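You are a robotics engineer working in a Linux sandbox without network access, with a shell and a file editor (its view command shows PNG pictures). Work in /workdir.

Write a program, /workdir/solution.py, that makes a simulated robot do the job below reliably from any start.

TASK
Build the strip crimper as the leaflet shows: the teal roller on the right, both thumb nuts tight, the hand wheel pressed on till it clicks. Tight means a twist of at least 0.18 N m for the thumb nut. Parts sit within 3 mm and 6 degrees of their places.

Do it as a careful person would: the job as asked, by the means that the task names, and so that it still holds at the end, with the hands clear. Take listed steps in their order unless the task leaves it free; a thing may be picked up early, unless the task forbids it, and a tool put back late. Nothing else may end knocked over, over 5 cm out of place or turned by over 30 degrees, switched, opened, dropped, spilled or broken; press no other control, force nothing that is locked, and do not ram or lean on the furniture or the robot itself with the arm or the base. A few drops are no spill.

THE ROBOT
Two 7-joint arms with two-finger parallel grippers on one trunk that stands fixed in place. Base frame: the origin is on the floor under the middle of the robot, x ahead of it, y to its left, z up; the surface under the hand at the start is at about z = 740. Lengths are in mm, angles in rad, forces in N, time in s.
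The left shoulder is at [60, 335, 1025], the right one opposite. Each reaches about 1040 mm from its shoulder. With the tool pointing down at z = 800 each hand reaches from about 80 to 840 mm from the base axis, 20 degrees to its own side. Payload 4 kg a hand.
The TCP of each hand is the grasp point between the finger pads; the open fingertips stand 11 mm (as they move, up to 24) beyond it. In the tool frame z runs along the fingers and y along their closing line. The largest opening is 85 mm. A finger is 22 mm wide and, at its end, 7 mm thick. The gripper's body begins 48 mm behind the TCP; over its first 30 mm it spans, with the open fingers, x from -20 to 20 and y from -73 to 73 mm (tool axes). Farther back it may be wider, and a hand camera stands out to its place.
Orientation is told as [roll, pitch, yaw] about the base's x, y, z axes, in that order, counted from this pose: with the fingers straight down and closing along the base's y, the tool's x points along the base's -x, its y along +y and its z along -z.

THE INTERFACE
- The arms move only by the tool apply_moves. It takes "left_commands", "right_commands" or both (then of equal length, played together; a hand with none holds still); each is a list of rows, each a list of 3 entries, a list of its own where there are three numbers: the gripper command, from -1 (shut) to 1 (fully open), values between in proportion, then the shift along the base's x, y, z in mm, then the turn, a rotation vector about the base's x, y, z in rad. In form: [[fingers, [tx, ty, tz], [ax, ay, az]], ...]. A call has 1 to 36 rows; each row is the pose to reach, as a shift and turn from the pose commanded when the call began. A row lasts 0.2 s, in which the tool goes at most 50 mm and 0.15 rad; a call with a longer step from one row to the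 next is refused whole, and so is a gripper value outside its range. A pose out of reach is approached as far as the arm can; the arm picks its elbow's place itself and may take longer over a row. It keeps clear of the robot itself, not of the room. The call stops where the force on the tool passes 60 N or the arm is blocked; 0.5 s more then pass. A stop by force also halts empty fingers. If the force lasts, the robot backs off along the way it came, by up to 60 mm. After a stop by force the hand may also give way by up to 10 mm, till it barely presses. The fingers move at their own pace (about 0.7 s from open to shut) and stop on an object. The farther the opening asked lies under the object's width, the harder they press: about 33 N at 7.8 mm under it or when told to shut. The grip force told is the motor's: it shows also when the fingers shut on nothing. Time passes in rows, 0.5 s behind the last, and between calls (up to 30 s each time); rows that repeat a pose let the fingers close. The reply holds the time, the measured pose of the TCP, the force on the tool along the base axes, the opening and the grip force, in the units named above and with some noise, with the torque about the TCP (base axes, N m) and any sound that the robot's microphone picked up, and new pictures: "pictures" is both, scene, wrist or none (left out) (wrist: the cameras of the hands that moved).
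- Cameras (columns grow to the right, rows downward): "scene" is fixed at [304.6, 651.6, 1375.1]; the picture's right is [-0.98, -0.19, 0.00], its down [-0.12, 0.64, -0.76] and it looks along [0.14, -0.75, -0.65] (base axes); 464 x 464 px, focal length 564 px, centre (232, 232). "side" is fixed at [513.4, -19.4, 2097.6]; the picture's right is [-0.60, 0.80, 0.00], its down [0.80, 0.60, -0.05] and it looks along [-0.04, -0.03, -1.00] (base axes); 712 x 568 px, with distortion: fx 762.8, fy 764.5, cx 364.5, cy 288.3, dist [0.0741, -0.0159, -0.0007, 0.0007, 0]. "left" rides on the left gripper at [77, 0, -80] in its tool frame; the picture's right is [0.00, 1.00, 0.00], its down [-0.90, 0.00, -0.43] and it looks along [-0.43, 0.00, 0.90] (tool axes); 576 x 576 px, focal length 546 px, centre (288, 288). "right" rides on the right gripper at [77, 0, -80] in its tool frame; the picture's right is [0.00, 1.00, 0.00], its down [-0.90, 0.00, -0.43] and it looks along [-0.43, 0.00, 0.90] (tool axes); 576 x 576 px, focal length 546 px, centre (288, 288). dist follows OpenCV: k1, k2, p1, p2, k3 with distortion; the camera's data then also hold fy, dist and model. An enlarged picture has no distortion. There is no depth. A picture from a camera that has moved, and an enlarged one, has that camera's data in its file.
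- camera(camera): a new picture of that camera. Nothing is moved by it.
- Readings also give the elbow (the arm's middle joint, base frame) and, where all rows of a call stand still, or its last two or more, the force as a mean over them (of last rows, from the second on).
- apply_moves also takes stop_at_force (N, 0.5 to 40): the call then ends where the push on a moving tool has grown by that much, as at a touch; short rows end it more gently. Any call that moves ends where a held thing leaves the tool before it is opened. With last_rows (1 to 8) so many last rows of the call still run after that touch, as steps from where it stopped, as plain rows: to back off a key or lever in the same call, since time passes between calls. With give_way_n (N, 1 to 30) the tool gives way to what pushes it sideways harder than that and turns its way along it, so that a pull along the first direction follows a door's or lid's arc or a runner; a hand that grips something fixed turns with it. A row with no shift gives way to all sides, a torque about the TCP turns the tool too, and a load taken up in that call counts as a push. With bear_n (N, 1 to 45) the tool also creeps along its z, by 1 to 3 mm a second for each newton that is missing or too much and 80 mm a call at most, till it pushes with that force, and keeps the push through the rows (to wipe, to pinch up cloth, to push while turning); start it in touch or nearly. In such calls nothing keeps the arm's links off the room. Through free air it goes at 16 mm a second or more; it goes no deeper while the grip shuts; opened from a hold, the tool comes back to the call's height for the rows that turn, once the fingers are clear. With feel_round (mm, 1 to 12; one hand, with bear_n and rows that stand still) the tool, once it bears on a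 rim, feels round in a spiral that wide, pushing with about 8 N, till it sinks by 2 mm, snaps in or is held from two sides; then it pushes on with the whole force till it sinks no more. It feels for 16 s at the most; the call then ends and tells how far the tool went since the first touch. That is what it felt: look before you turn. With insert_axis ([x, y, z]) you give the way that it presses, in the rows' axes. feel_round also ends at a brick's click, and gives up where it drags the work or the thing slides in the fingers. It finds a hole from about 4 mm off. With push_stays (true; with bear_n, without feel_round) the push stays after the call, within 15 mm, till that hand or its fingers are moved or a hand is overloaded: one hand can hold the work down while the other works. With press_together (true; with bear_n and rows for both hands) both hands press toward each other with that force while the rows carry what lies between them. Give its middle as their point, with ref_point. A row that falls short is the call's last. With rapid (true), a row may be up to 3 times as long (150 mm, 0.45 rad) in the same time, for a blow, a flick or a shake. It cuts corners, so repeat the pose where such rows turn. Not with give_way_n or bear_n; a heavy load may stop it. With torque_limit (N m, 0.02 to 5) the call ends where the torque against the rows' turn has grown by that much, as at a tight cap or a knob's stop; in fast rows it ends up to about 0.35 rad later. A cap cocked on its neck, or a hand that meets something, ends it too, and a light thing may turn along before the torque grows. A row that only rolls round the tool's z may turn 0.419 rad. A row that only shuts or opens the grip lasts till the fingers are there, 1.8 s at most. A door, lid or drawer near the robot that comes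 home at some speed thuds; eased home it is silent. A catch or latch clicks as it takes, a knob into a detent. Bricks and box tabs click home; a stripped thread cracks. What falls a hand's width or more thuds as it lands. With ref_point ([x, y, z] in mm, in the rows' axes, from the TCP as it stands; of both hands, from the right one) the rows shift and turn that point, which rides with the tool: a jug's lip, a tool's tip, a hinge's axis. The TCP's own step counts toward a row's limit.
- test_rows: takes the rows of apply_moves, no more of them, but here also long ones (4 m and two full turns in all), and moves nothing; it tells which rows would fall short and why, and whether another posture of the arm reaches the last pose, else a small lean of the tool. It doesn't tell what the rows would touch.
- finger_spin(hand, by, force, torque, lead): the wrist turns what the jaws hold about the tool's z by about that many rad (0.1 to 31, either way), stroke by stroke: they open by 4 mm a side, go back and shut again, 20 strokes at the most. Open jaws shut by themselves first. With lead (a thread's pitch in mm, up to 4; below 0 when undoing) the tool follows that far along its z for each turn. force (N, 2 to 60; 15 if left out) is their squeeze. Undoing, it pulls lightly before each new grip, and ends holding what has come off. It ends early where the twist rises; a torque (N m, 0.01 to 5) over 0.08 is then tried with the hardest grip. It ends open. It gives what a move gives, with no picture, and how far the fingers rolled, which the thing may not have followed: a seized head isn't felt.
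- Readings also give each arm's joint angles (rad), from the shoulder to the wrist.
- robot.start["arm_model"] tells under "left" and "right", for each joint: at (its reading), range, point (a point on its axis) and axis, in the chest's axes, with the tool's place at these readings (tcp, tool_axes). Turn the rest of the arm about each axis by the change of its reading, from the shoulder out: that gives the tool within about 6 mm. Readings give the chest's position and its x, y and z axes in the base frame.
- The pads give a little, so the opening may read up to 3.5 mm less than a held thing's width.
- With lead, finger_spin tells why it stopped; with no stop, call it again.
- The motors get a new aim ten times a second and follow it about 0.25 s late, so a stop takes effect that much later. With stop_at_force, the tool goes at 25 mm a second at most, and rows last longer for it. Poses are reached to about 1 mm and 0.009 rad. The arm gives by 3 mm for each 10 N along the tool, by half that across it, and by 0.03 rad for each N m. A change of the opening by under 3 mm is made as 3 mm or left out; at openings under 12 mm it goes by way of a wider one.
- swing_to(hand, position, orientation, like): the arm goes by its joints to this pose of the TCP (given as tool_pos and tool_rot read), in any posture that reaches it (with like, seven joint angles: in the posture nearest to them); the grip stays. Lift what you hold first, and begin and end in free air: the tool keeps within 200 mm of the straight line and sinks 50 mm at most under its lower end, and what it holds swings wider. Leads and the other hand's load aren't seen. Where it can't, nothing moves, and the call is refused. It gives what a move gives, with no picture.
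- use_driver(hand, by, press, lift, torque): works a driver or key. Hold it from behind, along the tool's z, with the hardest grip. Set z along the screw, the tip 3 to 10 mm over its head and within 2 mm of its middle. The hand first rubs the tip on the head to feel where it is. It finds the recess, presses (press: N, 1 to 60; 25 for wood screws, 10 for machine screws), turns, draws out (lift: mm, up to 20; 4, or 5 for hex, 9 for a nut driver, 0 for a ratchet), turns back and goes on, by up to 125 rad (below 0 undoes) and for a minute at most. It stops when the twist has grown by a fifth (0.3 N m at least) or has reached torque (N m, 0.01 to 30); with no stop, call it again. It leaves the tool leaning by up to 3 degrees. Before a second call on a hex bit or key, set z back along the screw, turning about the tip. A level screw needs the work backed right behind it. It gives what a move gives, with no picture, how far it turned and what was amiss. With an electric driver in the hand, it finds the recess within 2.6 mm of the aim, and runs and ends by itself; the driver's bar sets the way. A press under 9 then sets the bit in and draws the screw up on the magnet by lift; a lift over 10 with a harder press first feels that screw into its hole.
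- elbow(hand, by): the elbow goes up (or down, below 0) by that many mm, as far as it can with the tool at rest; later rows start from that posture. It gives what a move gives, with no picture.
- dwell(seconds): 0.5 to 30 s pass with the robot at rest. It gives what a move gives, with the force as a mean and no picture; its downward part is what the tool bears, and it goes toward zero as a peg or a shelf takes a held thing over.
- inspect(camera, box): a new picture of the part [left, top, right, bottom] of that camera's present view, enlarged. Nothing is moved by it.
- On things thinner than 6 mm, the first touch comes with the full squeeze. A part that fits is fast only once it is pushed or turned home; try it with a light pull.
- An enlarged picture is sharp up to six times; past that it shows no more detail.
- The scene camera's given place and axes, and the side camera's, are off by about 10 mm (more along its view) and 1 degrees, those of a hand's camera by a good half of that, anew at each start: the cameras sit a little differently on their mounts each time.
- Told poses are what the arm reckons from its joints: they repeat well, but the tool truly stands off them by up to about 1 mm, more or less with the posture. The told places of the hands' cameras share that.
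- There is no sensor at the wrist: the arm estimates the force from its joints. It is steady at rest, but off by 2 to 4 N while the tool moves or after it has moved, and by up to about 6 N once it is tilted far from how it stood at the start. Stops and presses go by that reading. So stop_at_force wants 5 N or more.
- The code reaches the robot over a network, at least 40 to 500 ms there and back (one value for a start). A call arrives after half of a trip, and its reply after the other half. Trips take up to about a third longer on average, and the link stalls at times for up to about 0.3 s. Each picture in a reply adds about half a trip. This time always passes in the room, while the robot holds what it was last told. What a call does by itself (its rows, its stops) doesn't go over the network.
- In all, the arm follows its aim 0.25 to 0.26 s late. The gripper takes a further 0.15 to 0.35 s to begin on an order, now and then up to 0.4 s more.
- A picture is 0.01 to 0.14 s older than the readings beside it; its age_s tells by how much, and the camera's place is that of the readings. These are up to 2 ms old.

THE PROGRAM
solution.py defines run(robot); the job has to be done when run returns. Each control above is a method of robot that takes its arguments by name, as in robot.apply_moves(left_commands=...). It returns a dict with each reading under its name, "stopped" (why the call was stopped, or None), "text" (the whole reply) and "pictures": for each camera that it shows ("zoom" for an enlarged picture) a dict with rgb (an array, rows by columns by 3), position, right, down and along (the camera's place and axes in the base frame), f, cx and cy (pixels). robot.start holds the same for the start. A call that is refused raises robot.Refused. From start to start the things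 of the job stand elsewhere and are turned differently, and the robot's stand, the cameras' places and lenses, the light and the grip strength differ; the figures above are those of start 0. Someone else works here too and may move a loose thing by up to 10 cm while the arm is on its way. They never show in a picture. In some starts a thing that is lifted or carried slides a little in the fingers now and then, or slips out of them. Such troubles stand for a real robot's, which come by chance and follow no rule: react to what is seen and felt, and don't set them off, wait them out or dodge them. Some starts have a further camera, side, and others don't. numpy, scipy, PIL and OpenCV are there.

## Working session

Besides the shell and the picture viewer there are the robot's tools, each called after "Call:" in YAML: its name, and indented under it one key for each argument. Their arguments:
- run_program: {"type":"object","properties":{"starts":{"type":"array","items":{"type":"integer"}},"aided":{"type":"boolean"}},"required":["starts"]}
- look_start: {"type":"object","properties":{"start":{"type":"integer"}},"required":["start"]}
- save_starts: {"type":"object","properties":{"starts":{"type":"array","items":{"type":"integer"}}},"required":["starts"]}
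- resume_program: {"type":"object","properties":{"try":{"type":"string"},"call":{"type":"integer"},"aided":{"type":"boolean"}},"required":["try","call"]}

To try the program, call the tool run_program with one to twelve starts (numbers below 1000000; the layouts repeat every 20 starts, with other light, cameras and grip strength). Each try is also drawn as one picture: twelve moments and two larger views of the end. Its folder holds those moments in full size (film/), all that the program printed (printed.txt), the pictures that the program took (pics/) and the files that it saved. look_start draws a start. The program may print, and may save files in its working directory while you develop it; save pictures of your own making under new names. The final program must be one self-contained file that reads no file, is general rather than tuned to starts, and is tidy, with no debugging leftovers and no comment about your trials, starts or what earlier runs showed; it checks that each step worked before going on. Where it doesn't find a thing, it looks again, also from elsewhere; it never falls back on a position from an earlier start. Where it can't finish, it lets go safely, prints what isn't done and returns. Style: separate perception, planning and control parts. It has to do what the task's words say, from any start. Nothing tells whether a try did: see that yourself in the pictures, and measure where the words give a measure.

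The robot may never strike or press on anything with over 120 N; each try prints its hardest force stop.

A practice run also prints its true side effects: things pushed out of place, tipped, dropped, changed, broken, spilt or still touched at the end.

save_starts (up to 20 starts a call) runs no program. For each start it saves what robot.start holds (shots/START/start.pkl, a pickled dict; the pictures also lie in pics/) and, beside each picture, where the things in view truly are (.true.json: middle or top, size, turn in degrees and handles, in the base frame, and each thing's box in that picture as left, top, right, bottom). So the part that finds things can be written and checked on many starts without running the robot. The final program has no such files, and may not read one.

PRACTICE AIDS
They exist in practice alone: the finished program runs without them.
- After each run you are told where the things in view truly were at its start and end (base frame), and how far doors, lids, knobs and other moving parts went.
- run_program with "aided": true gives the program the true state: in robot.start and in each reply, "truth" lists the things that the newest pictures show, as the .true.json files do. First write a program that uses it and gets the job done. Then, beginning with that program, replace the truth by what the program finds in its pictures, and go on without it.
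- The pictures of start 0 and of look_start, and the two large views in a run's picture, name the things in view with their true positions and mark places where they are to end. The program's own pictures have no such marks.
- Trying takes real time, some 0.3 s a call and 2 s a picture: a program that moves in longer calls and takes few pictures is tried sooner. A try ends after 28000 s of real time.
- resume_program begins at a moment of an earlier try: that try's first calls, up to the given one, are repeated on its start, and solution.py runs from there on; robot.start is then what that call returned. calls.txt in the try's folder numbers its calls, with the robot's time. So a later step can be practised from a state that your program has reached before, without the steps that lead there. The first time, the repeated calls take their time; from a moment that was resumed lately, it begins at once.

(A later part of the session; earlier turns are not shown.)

```bash
cd /workdir; cat src/d_survey.py src/e_finding.py src/f_arm.py
```

```text
# =============================================================================
# Perception: the camera's mount, and the layout of the table
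# =============================================================================

def measure_mount(picture, opening):
    """The camera's error on its mount, from where the finger pads show; also how well they fit."""
    pads, tool = finger_pads(opening + 0.2), picture.tool
    fits = []
    for nearer in np.arange(-12, 13, 3):
        pose = shifted(tool, nearer * picture.pose[:3, 2])
        _, ray = search_shift(picture, pads, pose, 12, 0.5)
        pose[:3, 3] = picture.eye + ray * carry(inverse(picture.pose), pose[:3, 3])[2]
        pose = fit_pose([picture], pads, pose, [5, 5, 5, 0.02, 0.02, 0.02], [1.5, 1, 0.6, 0.4, 0.3])
        fits.append((edge_score([picture], pads, pose, 0.15), pose))
    score, pose = max(fits, key=lambda fit: fit[0])
    return inverse(CAMERA_MOUNT) @ inverse(pose) @ picture.pose, score


def log_colours(picture):
    """Per pixel: the logarithms of red over green and of blue over green, and the brightness."""
    rgb = cv2.GaussianBlur(picture.rgb.astype(np.float32), (0, 0), 1.0) + 8
    return np.dstack([np.log(rgb[..., [0, 2]] / rgb[..., 1:2]), rgb[..., 1]])


def table_tint(pictures):
    """The table's colour in one camera, against which all other colours are judged."""
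    spots = np.stack(np.meshgrid(np.arange(290, 620, 6.0), np.arange(-450, 400, 6.0), [TABLE]), -1).reshape(-1, 3)
    samples = []
    for picture in pictures:
        pixels = picture.project(spots)
        column, row = pixels[picture.contains(pixels)].round().astype(int).T
        samples.append(log_colours(picture)[row, column])
    samples = np.vstack(samples)
    samples = samples[(abs(samples[:, 0] + 0.1) < 0.2) & (abs(samples[:, 1]) < 0.25) & (samples[:, 2] > 70)]
    return np.median(samples[:, :2], 0)


def colour_masks(picture):
    red, blue, light = log_colours(picture).transpose(2, 0, 1)
    red, blue = red - picture.tint[0], blue - picture.tint[1]
    free = ~picture.silhouette(picture.screens)
    table = free & (abs(red + 0.005) < 0.035) & (abs(blue) < 0.04) & (light > 45)
    wood = free & (abs(red - 0.28) < 0.14) & (abs(blue + 0.32) < 0.15)
    level = np.median(np.r_[light[table], 1.35 * light[wood], 160])
    grey = (abs(red - 0.06) < 0.11) & (abs(blue - 0.01) < 0.13)
    masks = dict(table=table, wood=wood, free=free,
                 teal=(red < -0.25) & (abs(blue + 0.12) < 0.17), blue=(blue > 0.22) & (red < -0.05),
                 red=(red > 0.42) & (blue > -0.15), orange=(red > 0.44) & (blue < -0.3),
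                 golden=(blue < -0.33 - 0.6 * np.maximum(red, 0)) & (red < 0.38),
                 black=grey & (light < 0.56 * level) & (red > 0.0),
                 white=grey & ~table & (light > 1.08 * level), steel=grey & ~table)
    return {name: mask & free for name, mask in masks.items()}


class Plan:
    """A grid over the table, indexed [x, y]."""

    CORNER, SIZE = np.array([100.0, -700.0]), np.array([900, 1400])

    def __init__(self, cell):
        self.cell = cell
        self.shape = tuple(int(n) for n in self.SIZE // cell)

    def spots(self, z):
        x, y = self.CORNER[:, None, None] + self.cell * np.indices(self.shape)
        return np.dstack([x, y, np.full(self.shape, z)])

    def cells(self, points):
        index = np.rint((points[..., :2] - self.CORNER) / self.cell).astype(np.int32)
        return np.clip(index[..., 0], 0, self.shape[0] - 1), np.clip(index[..., 1], 0, self.shape[1] - 1)

    def shares(self, pictures, names, z):
        """For each colour, the share of the pictures in which a spot at that height shows it."""
        totals = {name: np.zeros(self.shape, np.float32) for name in ('free', *names)}
        for picture in pictures:
            pixels = picture.project(self.spots(z)).astype(np.float32)
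            for name, total in totals.items():
                total += cv2.remap(picture.masks[name].astype(np.float32), pixels, None, cv2.INTER_LINEAR)
        return [totals[name] / (totals['free'] + 0.05) for name in names]

    def best_match(self, terms, yaws):
        """Where weighted rectangles (share, weight, size, centre) together cover the most of their shares."""
        best = (-np.inf, None)
        for yaw in yaws:
            axes, total = turn(yaw * Z), 0
            for share, weight, size, centre in terms:
                corners = rectangle(*size, centre) @ axes[:2, :2].T / self.cell
                half = int(abs(corners).max()) + 1
                kernel = np.zeros((2 * half + 1, 2 * half + 1), np.float32)
                cv2.fillConvexPoly(kernel, np.rint(16 * (corners[:, ::-1] + half)).astype(np.int32), 1, shift=4)
                total = total + weight * cv2.filter2D(share, -1, kernel / kernel.sum(), borderType=cv2.BORDER_CONSTANT)
            cell = np.array(np.unravel_index(total.argmax(), self.shape))
            best = max(best, (total.max(), frame([*(self.CORNER + self.cell * cell), TABLE], axes)), key=lambda m: m[0])
        return best[1]


def settle_flat(pictures, shape, poses, screens=()):
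    """Fits a thing that stands on the table, from several starts; gives the best score and pose."""
    fits = [(0.0, poses[0])]
    for pose in poses:
        showing = [picture for picture in pictures if len(picture.outline(shape, pose)[0]) > 15]
        if showing:
            pose = fit_pose(showing, shape, pose, [8, 8, 0.3, 0.001, 0.001, 0.1], [8, 5, 3, 2], screens)
            fits.append((edge_score(showing, shape, pose, 1.5, screens), pose))
    return max(fits, key=lambda fit: fit[0])


def round_about(pose):
    return [pose @ frame(step) for step in (0 * X, 9 * X, -9 * X, 9 * Y, -9 * Y)]


def find_leaflet(pictures):
    plan = Plan(4)
    white, table = plan.shares(pictures, ('white', 'table'), TABLE)
    terms = [(white, 1, (420, 9), (0, 7)), (table, 1, (420, 9), (0, -7)), (table, -1, (420, 50), (0, 28))]
    pose = plan.best_match(terms, np.radians(np.arange(-120, -59, 2.5)))
    return settle_flat(pictures, SHAPES['leaflet'], round_about(pose))


def find_slabs(pictures, built):
    """The two cork boards and the base, as the largest patches of wood colour: a score and a pose by name."""
    plan = Plan(4)
    wood, table = plan.shares(pictures, ('wood', 'table'), TABLE + 12)
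    cover = np.clip(wood - table, -1, 1)
    poses = []
    for size in ((200, 220), (200, 220), (160, 110)):
        poses.append(plan.best_match([(cover, 1, size, (0, 0))], np.radians(np.arange(-178, 0, 4))))
        local = carry(inverse(poses[-1]), plan.spots(TABLE))
        cover[(abs(local[..., :2]) < np.array(size) / 2 + 3).all(-1)] = -1
    boards = []
    for pose in poses[:2]:
        _, pose = settle_flat(pictures, SHAPES['board'], round_about(pose) + round_about(turned(pose, np.pi / 2 * Z)))
        boards.append([settle_flat(pictures, SHAPES[name], [pose, turned(pose, np.pi * Z)])
                       for name in ('roller board', 'frame board')])
    (_, frames), (rollers, _) = sorted(boards, key=lambda fits: fits[0][0] - fits[1][0])
    base = shifted(poses[2], BASE_HEIGHT * Z)
    return {'roller board': rollers, 'frame board': frames,
            'base': settle_flat(pictures, SHAPES['base'], round_about(base), [carry(base, part) for part in built])}


def find_bare_table(pictures):
    """Spots, 10 mm apart, where the table's own top shows."""
    plan = Plan(10)
    bare = (plan.shares(pictures, ('table',), TABLE)[0] > 0.6).astype(np.uint8)
    return plan.spots(TABLE)[cv2.morphologyEx(bare, cv2.MORPH_OPEN, np.ones((5, 5), np.uint8)) > 0][:, :2]
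# =============================================================================
# Perception: finding and measuring the parts
# =============================================================================

def patches(picture, kind, known):
    """Unexplained patches of a kind's colour: where each would stand, and how well its size and surroundings suit."""
    explained = picture.silhouette(known)
    mask = (picture.masks[kind.colour] & ~explained).astype(np.uint8)
    brush = cv2.getStructuringElement(cv2.MORPH_ELLIPSE, (3, 3))
    mask = cv2.morphologyEx(cv2.morphologyEx(mask, cv2.MORPH_OPEN, brush), cv2.MORPH_CLOSE, brush, iterations=2)
    ground = picture.masks['table'] | picture.masks['wood'] | explained
    for contour in cv2.findContours(mask, cv2.RETR_EXTERNAL, cv2.CHAIN_APPROX_SIMPLE)[0]:
        hull = cv2.convexHull(contour)
        moments = cv2.moments(hull)
        if moments['m00'] < 20:
            continue
        middle = np.array([moments['m10'], moments['m01']]) / moments['m00']
        spot = picture.on_level(middle, TABLE + 5 + min(kind.height, 36) / 2)
        scale = picture.scale(spot)
        area = (moments['m00'] + cv2.arcLength(hull, True) / 2) / scale ** 2
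        misfit = max(0, np.log(kind.areas[0] / area), np.log(area / kind.areas[1]))
        ring = middle + circle(0.6 * np.ptp(hull[:, 0], axis=0).max() + 6 * scale)
        column, row = ring[picture.contains(ring)].round().astype(int).T
        free = picture.masks['free'][row, column]
        surround = ground[row, column][free].sum() / (free.sum() + 1)
        if misfit < 1.0 and surround > 0.35:
            yield spot, np.exp(-(misfit / 0.45) ** 2) * surround


def sightings(pictures, kind, known):
    """Places where a part of that kind may be, the likeliest first."""
    seen = [patch for picture in pictures for patch in patches(picture, kind, known)]
    places = []
    while seen:
        spots, weights = (np.array(column) for column in zip(*seen))
        near = np.linalg.norm(spots[:, None] - spots, axis=2) < max(14, 0.4 * kind.areas[0] ** 0.5)
        group = near[(near @ weights).argmax()]
        spot = np.average(spots[group], 0, weights[group])
        chances = sum(picture.shows(spot) for picture in pictures)
        places.append((weights[group].sum() / (max(chances, group.sum()) + 0.5), spot))
        seen = [patch for patch, taken in zip(seen, group) if not taken]
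    return [spot for merit, spot in sorted(places, key=lambda place: -place[0]) if merit > 0.04]


def view_size(kind):
    """The width, in mm, of an enlarged picture that suits a kind."""
    return max(90, 2.7 * np.linalg.norm(kind.shape.points, axis=1).max())


def postures(kind, tilts):
    """Orientations in which to try a kind, for the given tilts (in degrees) from upright."""
    size = np.linalg.norm(kind.shape.points, axis=1).max()
    step = np.clip(5.0 / size, 0.07, 0.4)
    for tilt in np.radians(tilts):
        if tilt > np.pi / 2 and kind.reversible:
            continue
        count = max(1, round(2 * np.pi * abs(np.sin(tilt)) / step))
        if kind.period < np.pi:
            spins = [0] if not kind.period else np.arange(3 if count == 1 else 2) * kind.period / (3 if count == 1 else 2)
        elif count == 1:
            spins = np.arange(0, kind.period, step)
        else:
            spins, count = np.arange(0, kind.period, np.pi / 2), round(2 * np.pi / step)
        for azimuth in np.arange(count) * 2 * np.pi / count:
            for spin in spins:
                yield turn(azimuth * Z) @ turn(tilt * Y) @ turn(spin * Z)


def crossing(eyes, rays):
    """The point nearest to all the rays, and by how much they miss it."""
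    across = [np.eye(3) - np.outer(ray, ray) for ray in unit(rays)]
    point = np.linalg.solve(sum(across) + 1e-9 * np.eye(3), sum(a @ eye for a, eye in zip(across, eyes)))
    return point, max(np.linalg.norm(a @ (point - eye)) for a, eye in zip(across, eyes))


def colour_share(pictures, kind, pose, screens):
    """The share of the part's faces that show its colour; faces behind other things count half."""
    points, normals = kind.shape.surface
    points, normals = carry(pose, points + 0.1 * normals), normals @ pose[:3, :3].T
    matching = total = 0.0
    for picture in pictures:
        pixels, facing = picture.project(points), (normals * unit(picture.eye - points)).sum(1)
        seen = np.flatnonzero(picture.contains(pixels) & (facing > 0.15))
        seen = seen[~hidden(points[seen], picture.eye, carry(pose, kind.shape.triangles))]
        total += facing[seen].sum() / 2
        for triangles in (*picture.screens, *screens):
            seen = seen[~hidden(points[seen], picture.eye, triangles)]
        column, row = pixels[seen].round().astype(int).T
        matching += facing[seen] @ picture.masks[kind.colour][row, column]
        total += facing[seen].sum() / 2
    return matching / (total + 1)


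def evidence(pictures, kind, pose, screens):
    """The share of the edges that are confirmed, and a merit that also rises with their length."""
    matches = [EdgeMatch(picture, kind.shape, pose, 0.7, screens) for picture in pictures]
    support = np.concatenate([match.support(0.35) for match in matches])
    extents = np.concatenate([match.extents() for match in matches])
    return extents @ support / (extents.sum() + 4), extents @ (support - 0.35)


def loose_doubt(kind, place, tilt):
    return [place, place, place, tilt, tilt, tilt if kind.period else 1e-4]


def plausible(pictures, kind, pose, screens, relief):
    """Whether a part could be there: in sight, in its colour, and not sunk into anything."""
    points = carry(pose, kind.shape.surface[0])
    return (points[:, 2].min() > TABLE - 3 and np.median(relief.gaps(points, 0)) > -1
            and colour_share(pictures, kind, pose, screens) > 0.12)


def best_fits(pictures, kind, spot, orientations, screens, relief):
    """Fits the kind round a spot, beginning from the orientations that match the pictures best."""
    first, span, tries = pictures[0], view_size(kind) / 5, []
    for axes in orientations:
        tries.append((*search_shift(first, kind.shape, frame(spot, axes), span, 1.0, screens), axes))
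    ranked = []
    for score, ray, axes in sorted(tries, key=lambda entry: -entry[0])[:24]:
        place = first.eye + ray * (spot[2] - first.eye[2]) / ray[2]
        others = [search_shift(picture, kind.shape, frame(place, axes), span, 1.0, screens) for picture in pictures[1:]]
        place, miss = crossing([picture.eye for picture in pictures], [ray, *(other[1] for other in others)])
        ranked.append((score + sum(other[0] for other in others) - 0.05 * miss, frame(place, axes)))
    fits = []
    for _, pose in sorted(ranked, key=lambda entry: -entry[0])[:6]:
        pose = fit_pose(pictures, kind.shape, pose, loose_doubt(kind, 4, 0.2), [2.5, 1.8, 1.2, 0.7, 0.4], screens)
        if plausible(pictures, kind, pose, screens, relief):
            fits.append((*evidence(pictures, kind, pose, screens), pose))
    return fits


def measure_part(pictures, kind, spot, screens, relief):
    """The pose of a part near that spot, from two close pictures, and the share of its edges confirmed."""
    fits = [(0.0, -np.inf, frame(spot))]
    for tilts in ((0, 180), (90,), (18, 42), (65, 138, 162)):
        fits += best_fits(pictures, kind, spot, postures(kind, tilts), screens, relief)
        share, _, pose = max(fits, key=lambda fit: fit[1])
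        if share > 0.6:
            break
    return share, pose


def settled(kind, pose):
    """The pose stood exactly on end or on its side if it is nearly so; a round part gets a level y axis."""
    tilt, hinge = angle_between(Z, pose[:3, 2]), unit(turn_onto(Z, pose[:3, 2]))
    if abs(wrap(tilt, np.pi / 2)) < 0.12:
        pose = turned(pose, -wrap(tilt, np.pi / 2) * hinge)
    if abs(wrap(tilt, np.pi)) < 0.12:
        return pose
    spin = heading(hinge @ pose[:3, :3]) - np.pi / 2
    if kind.period:
        spin = wrap(spin, np.pi / 2) if kind.period >= np.pi and abs(wrap(spin, np.pi / 2)) < 0.12 else 0
    return turned(pose, spin * pose[:3, 2])


def confirm_part(pictures, kind, pose, screens):
    """Fits a part where it was last seen; gives the share of its edges that the last picture confirms, and its pose."""
    pose = fit_pose(pictures, kind.shape, pose, [2.5, 2.5, 0.2, 0.005, 0.005, 0.1], [3, 2, 1.2, 0.7, 0.4], screens, np.eye(3))
    return evidence(pictures[-1:], kind, pose, screens)[0], pose


def measure_held(picture, kind, expected, greatest_swing):
    """The pose in the tool frame of a part between the fingers, where it may have slid or swung."""
    tool, axes = picture.tool, picture.tool[:3, :3]
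    start = tool @ expected
    pose = fit_pose([picture], kind.shape, start, [0.5, 0.2, 0.5, 0.005, 0.01, 0.01], [2, 1.2, 0.7, 0.4, 0.3], axes=axes)
    share, merit = evidence([picture], kind, pose, ())
    tries = []
    for swing in np.arange(-greatest_swing, greatest_swing + 0.01, 0.08):
        for farther in (-7, 0, 7):
            guess = shifted(turned(start, swing * axes[:, 1]), farther * unit(start[:3, 3] - picture.eye))
            score, ray = search_shift(picture, kind.shape, guess, 14, 0.5)
            guess[:3, 3] = picture.eye + unit(ray) * np.linalg.norm(guess[:3, 3] - picture.eye)
            tries.append((score, guess))
    for _, guess in sorted(tries, key=lambda entry: -entry[0])[:4]:
        guess = fit_pose([picture], kind.shape, guess, [4, 1, 4, 0.02, 0.1, 0.05], [2, 1.2, 0.7, 0.4, 0.3], axes=axes)
        other_share, other_merit = evidence([picture], kind, guess, ())
        if other_merit > merit + 0.25 * abs(merit) + 8:
            share, merit, pose = other_share, other_merit, guess
    return share, inverse(tool) @ pose


def measure_base(pictures, pose, screens, reaches=(4, 2.5, 1.5, 0.8, 0.5)):
    """Fits the base where it was last seen; gives the share of its edges confirmed, and its pose."""
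    pose = fit_pose(pictures, SHAPES['base'], pose, [3, 3, 1.5, 0.004, 0.004, 0.03], reaches, screens)
    return edge_score(pictures, SHAPES['base'], pose, 0.5, screens), pose


def measure_built(pictures, kind, home, screens, rises):
    """Fits a part at its place in the crimper, free to stand too high or turned; gives share and pose."""
    spins = np.arange(4) * kind.period / 4 if kind.period < np.pi else [0]
    fits = []
    for spin in np.unique(spins):
        for rise in rises:
            start = shifted(turned(home, spin * Z), rise * Z)
            pose = fit_pose(pictures, kind.shape, start, [0.3, 0.3, 4, 0.02, 0.02, 0.1], [2, 1.2, 0.7, 0.4], screens)
            fits.append((*evidence(pictures, kind, pose, screens), pose))
    share, _, pose = max(fits, key=lambda fit: fit[1])
    return share, pose
# =============================================================================
# Planning: what an arm can reach, and the ways between poses
# =============================================================================

def tool_axes(yaw, tilt=(0, 0, 0)):
    return turn(tilt) @ turn(yaw * Z) @ DOWN


def yaw_and_tilt(axes):
    tilt = turn_onto(-Z, axes[:, 2])
    return heading((turn(-tilt) @ axes @ DOWN)[:, 0]), tilt


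class Arm:
    """An arm's geometry, taken with the elbow straight above the line from shoulder to wrist."""

    def __init__(self, model, chest):
        points = np.array(model['point'])
        self.shoulder = points[1] + chest
        self.outward = np.sign(self.shoulder[1])
        self.upper = np.linalg.norm(points[3] - points[1])
        self.fore = np.linalg.norm(points[5] - points[3])
        self.hand = np.linalg.norm(model['tcp'] - points[5])
        self.failed_poses = []
        self.roll_sense = np.sign(np.dot(model['axis'][6], model['tool_axes'][2]))

    def wrist(self, poses):
        return poses[..., :3, 3] - self.hand * poses[..., :3, 2]

    def posture(self, poses):
        """For each pose: shoulder-wrist span, elbow's place, and the three wrist angles."""
        line = self.wrist(poses) - self.shoulder
        span = np.linalg.norm(line, axis=1)
        along = line / span[:, None]
        side = unit(np.cross(Z, along))
        share = np.clip((self.upper ** 2 + span ** 2 - self.fore ** 2) / (2 * self.upper * span), -1, 1)[:, None]
        elbow = self.upper * (share * along + np.sqrt(1 - share ** 2) * np.cross(along, side))
        fore = unit(line - elbow)
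        local = np.stack([np.cross(side, fore), side, fore], 1) @ poses[:, :3, :3] * (-1, -1, 1)
        twist = np.arctan2(local[:, 1, 2], local[:, 0, 2])
        roll = np.arctan2(local[:, 2, 1], -local[:, 2, 0])
        return span, self.shoulder + elbow, twist, np.arccos(np.clip(local[:, 2, 2], -1, 1)), roll

    def strain(self, poses):
        """How near each pose is to the arm's limits: 0 is easy, infinity is out of reach."""
        span, _, twist, bend, roll = self.posture(poses)
        total = np.zeros(len(poses))
        for value, easy, limit in ((span, 660, 715), (-span, -310, -262), (abs(twist), 1.3, 2.3),
                                   (bend, 1.7, 1.98), (-bend, -0.7, -0.3), (abs(roll), 2.2, 2.8),
                                   (-self.outward * poses[:, 1, 3], 120, 270)):
            excess = np.maximum((value - easy) / (limit - easy), 0)
            total += np.where(excess > 1, np.inf, excess ** 2)
        return total

    def swivel(self, pose, elbow):
        """How far the elbow has swung outward from straight up."""
        along = unit(self.wrist(pose) - self.shoulder)
        side = unit(np.cross(Z, along))
        return self.outward * np.arctan2((elbow - self.shoulder) @ side, (elbow - self.shoulder) @ np.cross(along, side))

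    def sweep(self, start, goal, roll, pace):
        """Poses round the shoulder from start to goal, turning the way that the last joint allows."""
        (yaw, tilt), (goal_yaw, goal_tilt) = yaw_and_tilt(start[:3, :3]), yaw_and_tilt(goal[:3, :3])
        here, there = (np.array([np.hypot(*p[:2]), heading(p), p[2]])
                       for p in (start[:3, 3] - self.shoulder, goal[:3, 3] - self.shoulder))
        length = np.linalg.norm((there - here) * (1, max(here[0], there[0]), 1))
        ways = []
        for swing in wrap(goal_yaw - yaw) + 2 * np.pi * np.array([0, -1, 1]):
            count = int(max(length / pace, (abs(swing) + np.linalg.norm(goal_tilt - tilt)) / 0.13)) + 1
            shares = np.arange(1, count + 1) / count
            reach, bearing, height = (here + shares[:, None] * (there - here)).T
            poses = np.tile(np.eye(4), (count, 1, 1))
            poses[:, :3, 3] = self.shoulder + np.c_[reach * np.cos(bearing), reach * np.sin(bearing), height]
            poses[:, :3, :3] = (turn(tilt + shares[:, None] * (goal_tilt - tilt))
                                @ turn(np.outer(yaw + shares * swing, Z)) @ DOWN)
            ways.append((abs(np.unwrap(np.r_[roll, self.posture(poses)[4]])[-1]), poses))
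        return min(ways, key=lambda way: way[0])[1]


def straight(start, goal, pace, turn_pace=0.1):
    shift, swing = goal[:3, 3] - start[:3, 3], turn_vector(goal[:3, :3] @ start[:3, :3].T)
    count = int(max(np.linalg.norm(shift) / pace, np.linalg.norm(swing) / turn_pace)) + 1
    return [shifted(turned(start, swing * n / count), shift * n / count) for n in range(1, count + 1)]
```

```bash
cd /workdir; cat src/g_planning.py src/h_hand.py
```

```text
# =============================================================================
# Planning: the world as last seen, grips, viewpoints and routes
# =============================================================================

CARRY_HEIGHT = TABLE + BASE_HEIGHT + NECK_TOP + 14
FREE_HEIGHT = CARRY_HEIGHT + 22
STEEPEST_TILT = 1.02


@dataclass(eq=False)
class Thing:
    name: str
    pose: np.ndarray

    @property
    def kind(self):
        return KINDS[self.name]

    @property
    def place(self):
        return self.pose[:3, 3]

    @property
    def triangles(self):
        return carry(self.pose, SHAPES[self.name].triangles)


class World:
    """What stands where. The poses of built-in parts are kept in the frame of the base."""

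    def __init__(self):
        self.fixtures, self.loose, self.built = {}, [], {}
        self.bare_table = None
        self.reliefs = {}

    @property
    def base(self):
        return self.fixtures['base']

    def parts(self):
        return [*self.loose, *(Thing(part.name, self.base @ part.pose) for part in self.built.values())]

    def things(self, without=None):
        fixtures = [Thing(name, pose) for name, pose in self.fixtures.items()]
        return [thing for thing in fixtures + self.parts() if thing is not without]

    def near(self, name, spot, distance):
        """Whether a part of that name is known within that distance of the spot."""
        return any(part.name == name and np.linalg.norm((part.place - spot)[:2]) < distance for part in self.parts())

    def relief(self, without=None):
        key = np.round([thing.pose[:3] * (100, 100, 100, 2) for thing in self.things(without)]).tobytes()
        if key not in self.reliefs:
            self.reliefs = {**dict(list(self.reliefs.items())[-3:]), key: Relief(self, without)}
        return self.reliefs[key]

    def home(self, seat, spin=0.0):
        """A part's pose at its seat: upright, and straight under the point where it enters."""
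        mouth = carry(self.base, (seat.x, seat.y, seat.mouth))
        return frame(mouth + (seat.pose()[2, 3] - seat.mouth) * Z, turn((heading(self.base[:, 0]) + spin) * Z))

    def screens(self, spot, reach, without=None):
        """The triangles of the things that may hide something within that reach of the spot."""
        found = [thing.triangles for thing in self.things(without)]
        return [triangles for triangles in found
                if (np.maximum(triangles.min((0, 1)) - spot, spot - triangles.max((0, 1)))[:2] < reach).all()]


class Relief:
    """The height of everything on the table, also widened by several margins."""

    PLAN, WALL = Plan(1), 2000

    def __init__(self, world, without=None):
        heights = np.full(self.PLAN.shape, TABLE, np.float32)
        triangles = [thing.triangles for thing in world.things(without) if thing.name != 'leaflet']
        triangles = np.vstack([np.zeros((0, 3, 3)), *triangles])
        tops, corners = triangles[..., 2].max(1), np.rint(16 * (triangles[..., :2] - self.PLAN.CORNER)).astype(np.int32)
        for index in tops.argsort():
            cv2.fillConvexPoly(heights, corners[index, :, ::-1].copy(), max(float(tops[index]), TABLE), shift=4)
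        if 'leaflet' in world.fixtures:
            spots = self.PLAN.spots(TABLE)
            across, behind, _ = carry(inverse(world.fixtures['leaflet']), spots).transpose(2, 0, 1)
            sheet = TABLE + behind * LEAFLET_RISE / LEAFLET_RUN
            heights = np.where(abs(across) < LEAFLET_WIDTH / 2 + 5, np.maximum(heights, sheet), heights).astype(np.float32)
            heights[(behind > LEAFLET_RUN + 10) | (spots[..., 1] < world.bare_table[:, 1].min())] = self.WALL
        self.layers = {0: heights}

    def gaps(self, points, margin):
        """How high the points stand above whatever lies within that margin of them."""
        if margin not in self.layers:
            brush = cv2.getStructuringElement(cv2.MORPH_ELLIPSE if margin < 9 else cv2.MORPH_RECT, (2 * margin + 1,) * 2)
            self.layers[margin] = cv2.dilate(self.layers[0], brush)
        return points[..., 2] - self.layers[margin][self.PLAN.cells(points)]

    def crowding(self, tool, opening, width):
        """The cost of how near the hand comes to things there; infinite if it would touch."""
        fingers, body = (carry(tool, points) for points in gripper_points(opening, width))
        if self.gaps(fingers, 1).min() < 0.25 or self.gaps(body, 4).min() < 3:
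            return np.inf
        return (2.0 * (self.gaps(fingers, 4).min() < 0.25) + 0.7 * (self.gaps(fingers, 8).min() < 0.25)
                + 2.0 * (self.gaps(body, 10).min() < 8))

    def resting(self, part):
        """The part's pose at the height where it rests on what is under it, if that is near its measured one."""
        gap = self.gaps(carry(part.pose, part.kind.shape.points), 0).min()
        return shifted(part.pose, -gap * Z) if abs(gap) < 2.5 else part.pose


@dataclass
class Grip:
    pose: np.ndarray  # of the tool, in the part's frame
    width: float
    opening: float
    cost: float


def grip_styles(kind):
    """Ways to hold a kind: lean, the point held on its axis, how far the fingertips pass it, a cost."""
    cover = kind.band[1] - kind.tip
    styles = [(0, kind.tip + back, 0, 12 * back / cover) for back in (0, 1, 1.8, 2.7, 4.5) if back < cover - 3]
    span, middle = kind.band[1] - kind.band[0], np.mean(kind.band)
    for lean in np.outer((0.15, 0.3, 0.45, 0.6, 0.79, 0.96, 1.2, 1.57, 1.95, 2.18, 2.36, 2.55, 2.9), (-1, 1)).ravel():
        for hold in middle + span * np.array([0, -0.25, 0.25]):
            for dip in (-1, 0.5, 2, 4, 8):
                line = np.linspace(*kind.band, 40) - hold
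                depth, aside = line * np.cos(lean) + dip, abs(line * np.sin(lean))
                length = span * np.mean((depth > 0.5) & (aside < 10.5) & (aside - depth < 7.6))
                if length > min(0.7 * span, 7):
                    styles.append((lean, hold, dip, 3 + abs(lean) + 3 * max(0, 1 - length / min(span, 18))))
    return styles


@cache
def grip_table(kind):
    """Arrays of all grips on a kind: poses, widths, leans and costs."""
    rows = []
    for lean, hold, dip, style_cost in grip_styles(kind):
        axes = turn(lean * Y) @ DOWN
        for yaw, width, cost in kind.grips:
            pose = frame(hold * Z + (dip - fingertip(width)) * axes[:, 2], axes)
            rows.append((turned(pose, yaw * Z, np.zeros(3)), width, abs(lean), style_cost + cost))
    return [np.array(column) for column in zip(*rows)]


def effort(arm, tools):
    """The cost of the arm's posture at each tool pose."""
    tilt = np.arccos(np.clip(-tools[:, 2, 2], -1, 1))
    costs = np.full(len(tools), np.inf)
    upright = tilt < STEEPEST_TILT
    if upright.any():
        poses = tools[upright]
        strain = np.maximum(arm.strain(poses), arm.strain(frame(80 * Z) @ poses))
        costs[upright] = 3 * strain + 0.25 * abs(arm.posture(poses)[4]) + 2 * tilt[upright] ** 2
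    for pose in arm.failed_poses:
        near = np.linalg.norm(tools[:, :3, 3] - pose[:3, 3], axis=1) < 25
        costs += 6 * (near & ((tools[:, :3, :3] * pose[:3, :3]).sum((1, 2)) > 1 + 2 * np.cos(0.5)))
    return costs


def best_target(arm, relief, hold, width, targets):
    """Of the (cost, pose) pairs that `targets` gives, the cheapest at which a tool at `hold` on the part can let go."""
    targets = targets(hold)
    tools = np.array([pose for _, pose in targets]).reshape(-1, 4, 4) @ hold
    costs = effort(arm, tools) + [cost for cost, _ in targets]
    best = np.inf, None
    for index in costs.argsort()[:80]:
        if costs[index] >= best[0]:
            break
        cost = costs[index] + relief.crowding(tools[index], width + 7, width)
        if cost < best[0]:
            best = cost, targets[index][1]
    return best


def best_grip(arm, relief, part, targets, greatest_lean=np.pi):
    """The cheapest grip that can both take the part and set it at one of the targets, or None."""
    kind, pose = part.kind, relief.resting(part)
    poses, widths, leans, costs = grip_table(kind)
    if kind.reversible:
        poses = np.vstack([poses, frame(axes=turn(np.pi * X)) @ poses])
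        widths, leans, costs = np.tile([widths, leans, costs], 2)
    tools = pose @ poses
    slant = abs(tools[:, 2, 1])
    costs = np.where((leans <= greatest_lean) & (slant < 0.45), costs + effort(arm, tools) + 10 * slant, np.inf)
    best, placing = None, {}
    for index in costs.argsort()[:1500]:
        bound = best.cost if best else np.inf
        if costs[index] >= bound:
            break
        tool, width = tools[index], widths[index]
        style = (*poses[index, 2].round(2), width, index if kind.period > np.pi else 0)
        if costs[index] + placing.get(style, 0) >= bound:
            continue
        room, opening = min((extra + max(relief.crowding(shifted(tool, -back * tool[:3, 2]), width + spare, width)
                                         for back in (0, 20)), width + spare) for spare, extra in ((13, 0), (7, 1)))
        if costs[index] + room < bound:
            if style not in placing:
                placing[style] = best_target(arm, relief, upended(kind, poses[index]), width, targets)[0]
            if costs[index] + room + placing[style] < bound:
                best = Grip(poses[index], width, opening, costs[index] + room + placing[style])
    return best


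def upended(kind, tool):
    """A tool pose in the part's frame, told from the nearer end if the part is alike at both ends."""
    return frame(axes=turn(np.pi * X)) @ tool if kind.reversible and tool[2, 2] > 0 else tool


def seat_targets(world, seat, leeway=0.0):
    """For any hold, the poses in which a part may be let go at its seat."""
    kind, phase = seat.kind, 0.0
    if kind.name == 'teal roller':
        phase = TOOTH_PITCH / 2 - heading(world.built['yellow roller'].pose[:, 0])
    period = kind.period or np.pi / 12
    targets = [(5 * extra, world.base @ seat.pose(spin, seat.catch + seat.slack + extra))
               for spin in phase + period * np.arange(round(2 * np.pi / period)) for extra in {0, leeway}]
    return lambda hold: targets


def free_spots(world, relief, arm, kind, near):
    """Level spots with room for a part, well within the arm's reach, each with a cost."""
    room = 20 + 10 * int(np.linalg.norm(kind.shape.points, axis=1).max() / 10)
    table = np.c_[world.bare_table, np.full(len(world.bare_table), TABLE)]
    table = table[(table[:, 0] > table[:, 0].min() + 60 + room) & (abs(table[:, 1]) < 450)]
    steps = np.arange(room - 100, 101 - room, 10)
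    cork = np.stack(np.meshgrid(steps, steps, [8]), -1).reshape(-1, 3)
    spots = np.vstack([table, *(carry(world.fixtures[name], cork) for name in ('roller board', 'frame board'))])
    spots = spots[relief.gaps(spots, room) > -1]
    reach = np.linalg.norm((spots - arm.shoulder)[:, :2], axis=1)
    costs = (np.linalg.norm((spots - near)[:, :2], axis=1) / 150 + ((reach - 440) / 90) ** 2
             + 1.5 * (relief.gaps(spots, 60) < -12) + 1.5 * (relief.gaps(spots, 110) < -70))
    chosen = []
    for index in costs.argsort():
        if len(chosen) < 6 and all(np.linalg.norm(spots[index] - other) > 60 for _, other in chosen):
            chosen.append((costs[index], spots[index]))
    return chosen


def table_targets(world, relief, arm, kind, near):
    """For any hold, poses to set a part down in: best upright, else on its side across the arm's reach."""
    spots = free_spots(world, relief, arm, kind, near)

    def targets(hold):
        closing = unit(hold[:3, 1] * (1, 1, 0))
        ways = [(0, np.eye(3), np.arange(16) * np.pi / 8), (30, turn(np.pi * X), np.arange(8) * np.pi / 4)]
        if kind.height > 10:
            ways += [(15, np.array([Z, side, np.cross(Z, side)]), np.pi / 2 + np.array([0, np.pi]))
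                     for side in (closing, -closing)]
        found = []
        for way_cost, axes, yaws in ways:
            height = -(kind.shape.points @ axes[2]).min()
            for cost, spot in spots:
                for rotation in turn(np.outer(yaws + heading(spot - arm.shoulder), Z)):
                    found += [(way_cost + cost + 2 * drop, frame(spot + (height + drop) * Z, rotation @ axes))
                              for drop in (0, 2, 5)]
        return found
    return targets


def best_station(arm, relief, spot, now, opening):
    """The cost and the pose for the tool pointing straight down with its TCP at that spot."""
    tools = np.array([frame(spot, tool_axes(yaw)) for yaw in np.arange(24) * np.pi / 12])
    costs = effort(arm, tools) + 0.3 * np.arccos(np.clip(tools[:, :3, 0] @ now[:3, 0], -1, 1))
    costs += [relief.crowding(tool, opening, opening) for tool in tools]
    return costs.min(), tools[costs.argmin()]


@cache
def view_table():
    """Tool poses that show the origin from close by, with the ray to it and a cost."""
    rows = []
    for tilt in (0 * X, 0.3 * X, -0.3 * X, 0.3 * Y, -0.3 * Y):
        for yaw in np.arange(16) * np.pi / 8:
            axes = tool_axes(yaw, tilt)
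            for ahead, aside in ((0.25, -0.2), (0.25, 0.2), (0.7, -0.25), (0.7, 0.25)):
                ray = axes @ unit([-ahead, aside, 1])
                rows.append((frame(-255 * ray - axes @ CAMERA_MOUNT[:3, 3], axes), ray, 3 * np.linalg.norm(tilt)))
    return [np.array(column) for column in zip(*rows)]


def viewpoint(arm, relief, spot, now, slant, earlier):
    """A tool pose for a look at the spot, about `slant` off the vertical and unlike the earlier rays."""
    poses, rays, costs = view_table()
    poses = frame(spot) @ poses
    swing = np.arccos(np.clip(poses[:, :3, 0] @ now[:3, 0], -1, 1))
    costs = costs + effort(arm, poses) + 0.6 * swing + 5 * abs(np.arccos(-rays[:, 2]) - slant)
    costs += 3 * (relief.gaps(spot + 10 * Z - np.arange(25, 200, 5)[:, None, None] * rays, 4).min(0) < 0)
    for ray in earlier:
        costs += 6 * (rays @ ray > np.cos(0.45))
    for index in costs.argsort():
        points = carry(poses[index], np.vstack(gripper_points(85, 85)))
        if np.isfinite(costs[index]) and points[:, 2].min() > FREE_HEIGHT and relief.gaps(points, 15).min() > 10:
            return poses[index], rays[index]
    return None, None


def lifted(tool, points, height):
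    """The tool pose raised so far that these points of it are above that height."""
    return shifted(tool, max(0, height - carry(tool, points)[:, 2].min()) * Z)


def route(arm, relief, start, roll, goal, points, height, pace):
    """Poses from start to goal, both at a safe height; drawn back toward the shoulder where need be."""
    ways = []
    for back in (0, 60, 130):
        ends = [shifted(pose, back * unit((arm.shoulder - pose[:3, 3]) * (1, 1, 0))
                        * (np.hypot(*(pose[:3, 3] - arm.shoulder)[:2]) > 300 + back)) for pose in (start, goal)]
        way = list(arm.sweep(*ends, roll, pace))
        if back:
            way = [*straight(start, ends[0], pace), *way, *straight(ends[1], goal, pace)]
        way = [lifted(pose, points, height) for pose in way]
        ways.append((min(5, min(relief.gaps(carry(pose, points), 4).min() for pose in way)), way))
        if ways[-1][0] == 5:
            break
    return max(ways, key=lambda entry: entry[0])[1]
# =============================================================================
# Control: one hand
# =============================================================================

class Setback(Exception):
    """A step did not work out and has to be tried again."""


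class Lost(Setback):
    """Something is not where it was thought to be, so the table has to be looked over."""


@contextmanager
def shunning(arm, tool):
    """After a setback, later plans prefer tool poses other than this one."""
    try:
        yield
    except Setback:
        arm.failed_poses.append(tool)
        raise


class Hand:
    """One arm with its gripper and camera. Its poses are in the frame of its own pictures."""

    def __init__(self, robot, side):
        self.robot, self.side = robot, side
        self.arm = Arm(robot.start['arm_model'][side], np.array(robot.start['chest position']))
        self.mount_error = np.eye(4)
        self.offsets = [np.zeros(6)]
        self.fingers, self.held, self.width, self.tint = 1.0, None, None, None
        self.clicked = False
        self.read(robot.start)
        self.aim = self.pose

    def read(self, reply):
        self.reply = reply
        axes = Rotation.from_euler('xyz', reply[f'{self.side}_tool_rot']).as_matrix() @ DOWN
        self.reading = frame(reply[f'{self.side}_tool_pos'], axes)
        offset = np.mean(self.offsets[-8:], 0)
        self.pose = shifted(turned(self.reading, offset[3:]), offset[:3])
        self.opening = reply[f'{self.side}_opening']
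        self.elbow = np.array(reply[f'{self.side}_elbow'])
        self.roll = self.arm.roll_sense * reply[f'{self.side}_joint angles'][6]
        self.stopped = reply['stopped']
        self.clicked |= any(line.startswith('heard') and ('snap' in line or 'click' in line)
                            for line in reply['text'].splitlines())

    def call(self, control, **arguments):
        try:
            return getattr(self.robot, control)(**arguments)
        except self.robot.Refused as refusal:
            raise Setback(f'the robot refused a call: {refusal}') from refusal

    @property
    def points(self):
        """Points, in the tool frame, on the hand and on what it holds."""
        opening = 5 * np.ceil(self.opening / 5)
        load = [carry(self.held.pose, self.held.kind.shape.points[::5])] if self.held else []
        return np.vstack([*gripper_points(opening, opening - 5), *load])

    @property
    def safe_height(self):
        return CARRY_HEIGHT if self.held else FREE_HEIGHT

    def load_screens(self):
        return [carry(self.pose, self.held.triangles)] if self.held else []

    def play(self, poses, rest=0, **options):
        """Runs through at most 36 poses in one call; true if nothing stopped it."""
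        start, poses = self.aim, [*poses, *[poses[-1]] * rest]
        rows = [[self.fingers, (pose[:3, 3] - start[:3, 3]).tolist(),
                 turn_vector(pose[:3, :3] @ start[:3, :3].T).tolist()] for pose in poses]
        self.read(self.call('apply_moves', **{f'{self.side}_commands': rows}, **options))
        self.aim = poses[-1]
        if 'on the row' in self.reply['text']:
            way = unit(poses[-1][:3, 3] - start[:3, 3])
            self.aim = shifted(poses[-1], way * (way @ (self.pose - poses[-1])[:3, 3]))
        elif self.stopped or 'measured one' in self.reply['text']:
            self.aim = self.pose
        return not self.stopped

    def follow(self, poses, rest=2):
        """Follows a way through free air, piece by piece, keeping the elbow up."""
        poses, goal = list(poses), poses[-1]
        while poses:
            count = 1
            while count < min(len(poses), 30) and self.drift_to(poses[count]) < 1:
                count += 1
            piece, poses = poses[:count], poses[count:]
            self.play_freely(piece, 0 if poses else rest)
            if not -0.6 < self.arm.swivel(self.pose, self.elbow) < 0.35:
                self.raise_elbow()
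        if self.off_aim(1.8, 0.025):
            self.aim = self.pose
            self.play_freely(straight(self.aim, goal, 10), 2)

    def play_freely(self, poses, rest):
        if not self.play(poses, rest):
            raise Setback(f'the {self.side} arm was stopped: {self.stopped}')
        if self.off_aim(18, 0.3):
            self.aim = self.pose
            raise Setback(f'the {self.side} arm fell short')

    def off_aim(self, distance, angle):
        return (np.linalg.norm(deviation(self.aim, self.pose), axis=1) > (distance, angle)).any()

    def drift_to(self, pose):
        """A measure of how far the elbow may swing on the way to that pose; 1 is enough for one call."""
        swing = turn_vector(pose[:3, :3] @ self.aim[:3, :3].T)
        return abs(swing[2]) / 1.1 + np.hypot(*swing[:2]) / 0.4 + np.linalg.norm((pose - self.aim)[:2, 3]) / 600

    def raise_elbow(self):
        aim = self.aim
        self.read(self.call('elbow', hand=self.side, by=200))
        if self.stopped or 'measured one' in self.reply['text']:
            self.aim = self.pose
            self.play(straight(self.aim, aim, 10), 1)

    def allowing_for_lag(self, goal):
        """The aim that brings the tool to the goal if it stays as far off its aim as it is now."""
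        shift, swing = deviation(self.aim, self.pose)
        return shifted(turned(goal, swing), np.clip(shift, -2, 2))

    def feel(self, goal, pace=1.0, force=6):
        """Goes straight toward the goal; true if it got there without a touch."""
        poses = straight(self.aim, goal, pace)
        for piece in np.array_split(poses, len(poses) // 34 + 1):
            if not self.play(piece, 1, stop_at_force=force):
                return False
        return True

    def feel_round(self):
        """Bears down lightly and feels round in a small spiral until the held part sinks."""
        self.play([self.aim], 2, bear_n=10, feel_round=2.5, insert_axis=[0, 0, -1])
        self.aim = self.pose

    def spin(self, by, torque):
        """Turns a nut by strokes, following its thread; true if the torque was reached."""
        self.read(self.call('finger_spin', hand=self.side, by=by, force=15, torque=torque, lead=float(np.sign(by))))
        self.aim, self.fingers = self.pose, float(np.interp(self.opening, OPENINGS, FINGER_COMMANDS))
        return 'torque asked for' in (self.stopped or '')

    def set_opening(self, width):
        self.fingers = float(np.interp(width, OPENINGS, FINGER_COMMANDS))
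        self.play([self.aim], 2)

    def take(self, part, width):
        """Shuts the fingers on a part, given in the tool frame; true if they stop at its width."""
        self.set_opening(0)
        self.held, self.width = part, width
        return self.holds()

    def holds(self):
        if self.held and not -4.5 < self.opening - self.width < 2.5:
            self.held = None
        return self.held is not None

    def let_go(self):
        self.set_opening(self.width + 7)
        self.held = None

    def look(self, point=None, size=None):
        """A picture of the whole view, or of `size` mm round a point."""
        if point is None:
            reply = self.call('camera', camera=self.side)
            data = reply['pictures'][self.side]
        else:
            camera = self.robot.start['pictures'][self.side]
            width = len(camera['rgb'])
            local = carry(inverse(self.pose @ CAMERA_MOUNT @ self.mount_error), point)
            half = np.clip(camera['f'] * size / local[2], width / 6, width) / 2
            middle = np.clip((camera['cx'], camera['cy']) + camera['f'] * local[:2] / local[2], half, width - half)
            reply = self.call('inspect', camera=self.side, box=np.r_[middle - half, middle + half].round().tolist())
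            data = reply['pictures']['zoom']
        picture = Picture(data, self.mount_error, self.tint)
        self.offsets.append(np.r_[(picture.tool - self.reading)[:3, 3],
                                  turn_vector(picture.tool[:3, :3] @ self.reading[:3, :3].T)])
        self.pose = picture.tool
        picture.screens.append(carry(self.pose, finger_screen(self.opening)))
        return picture
```

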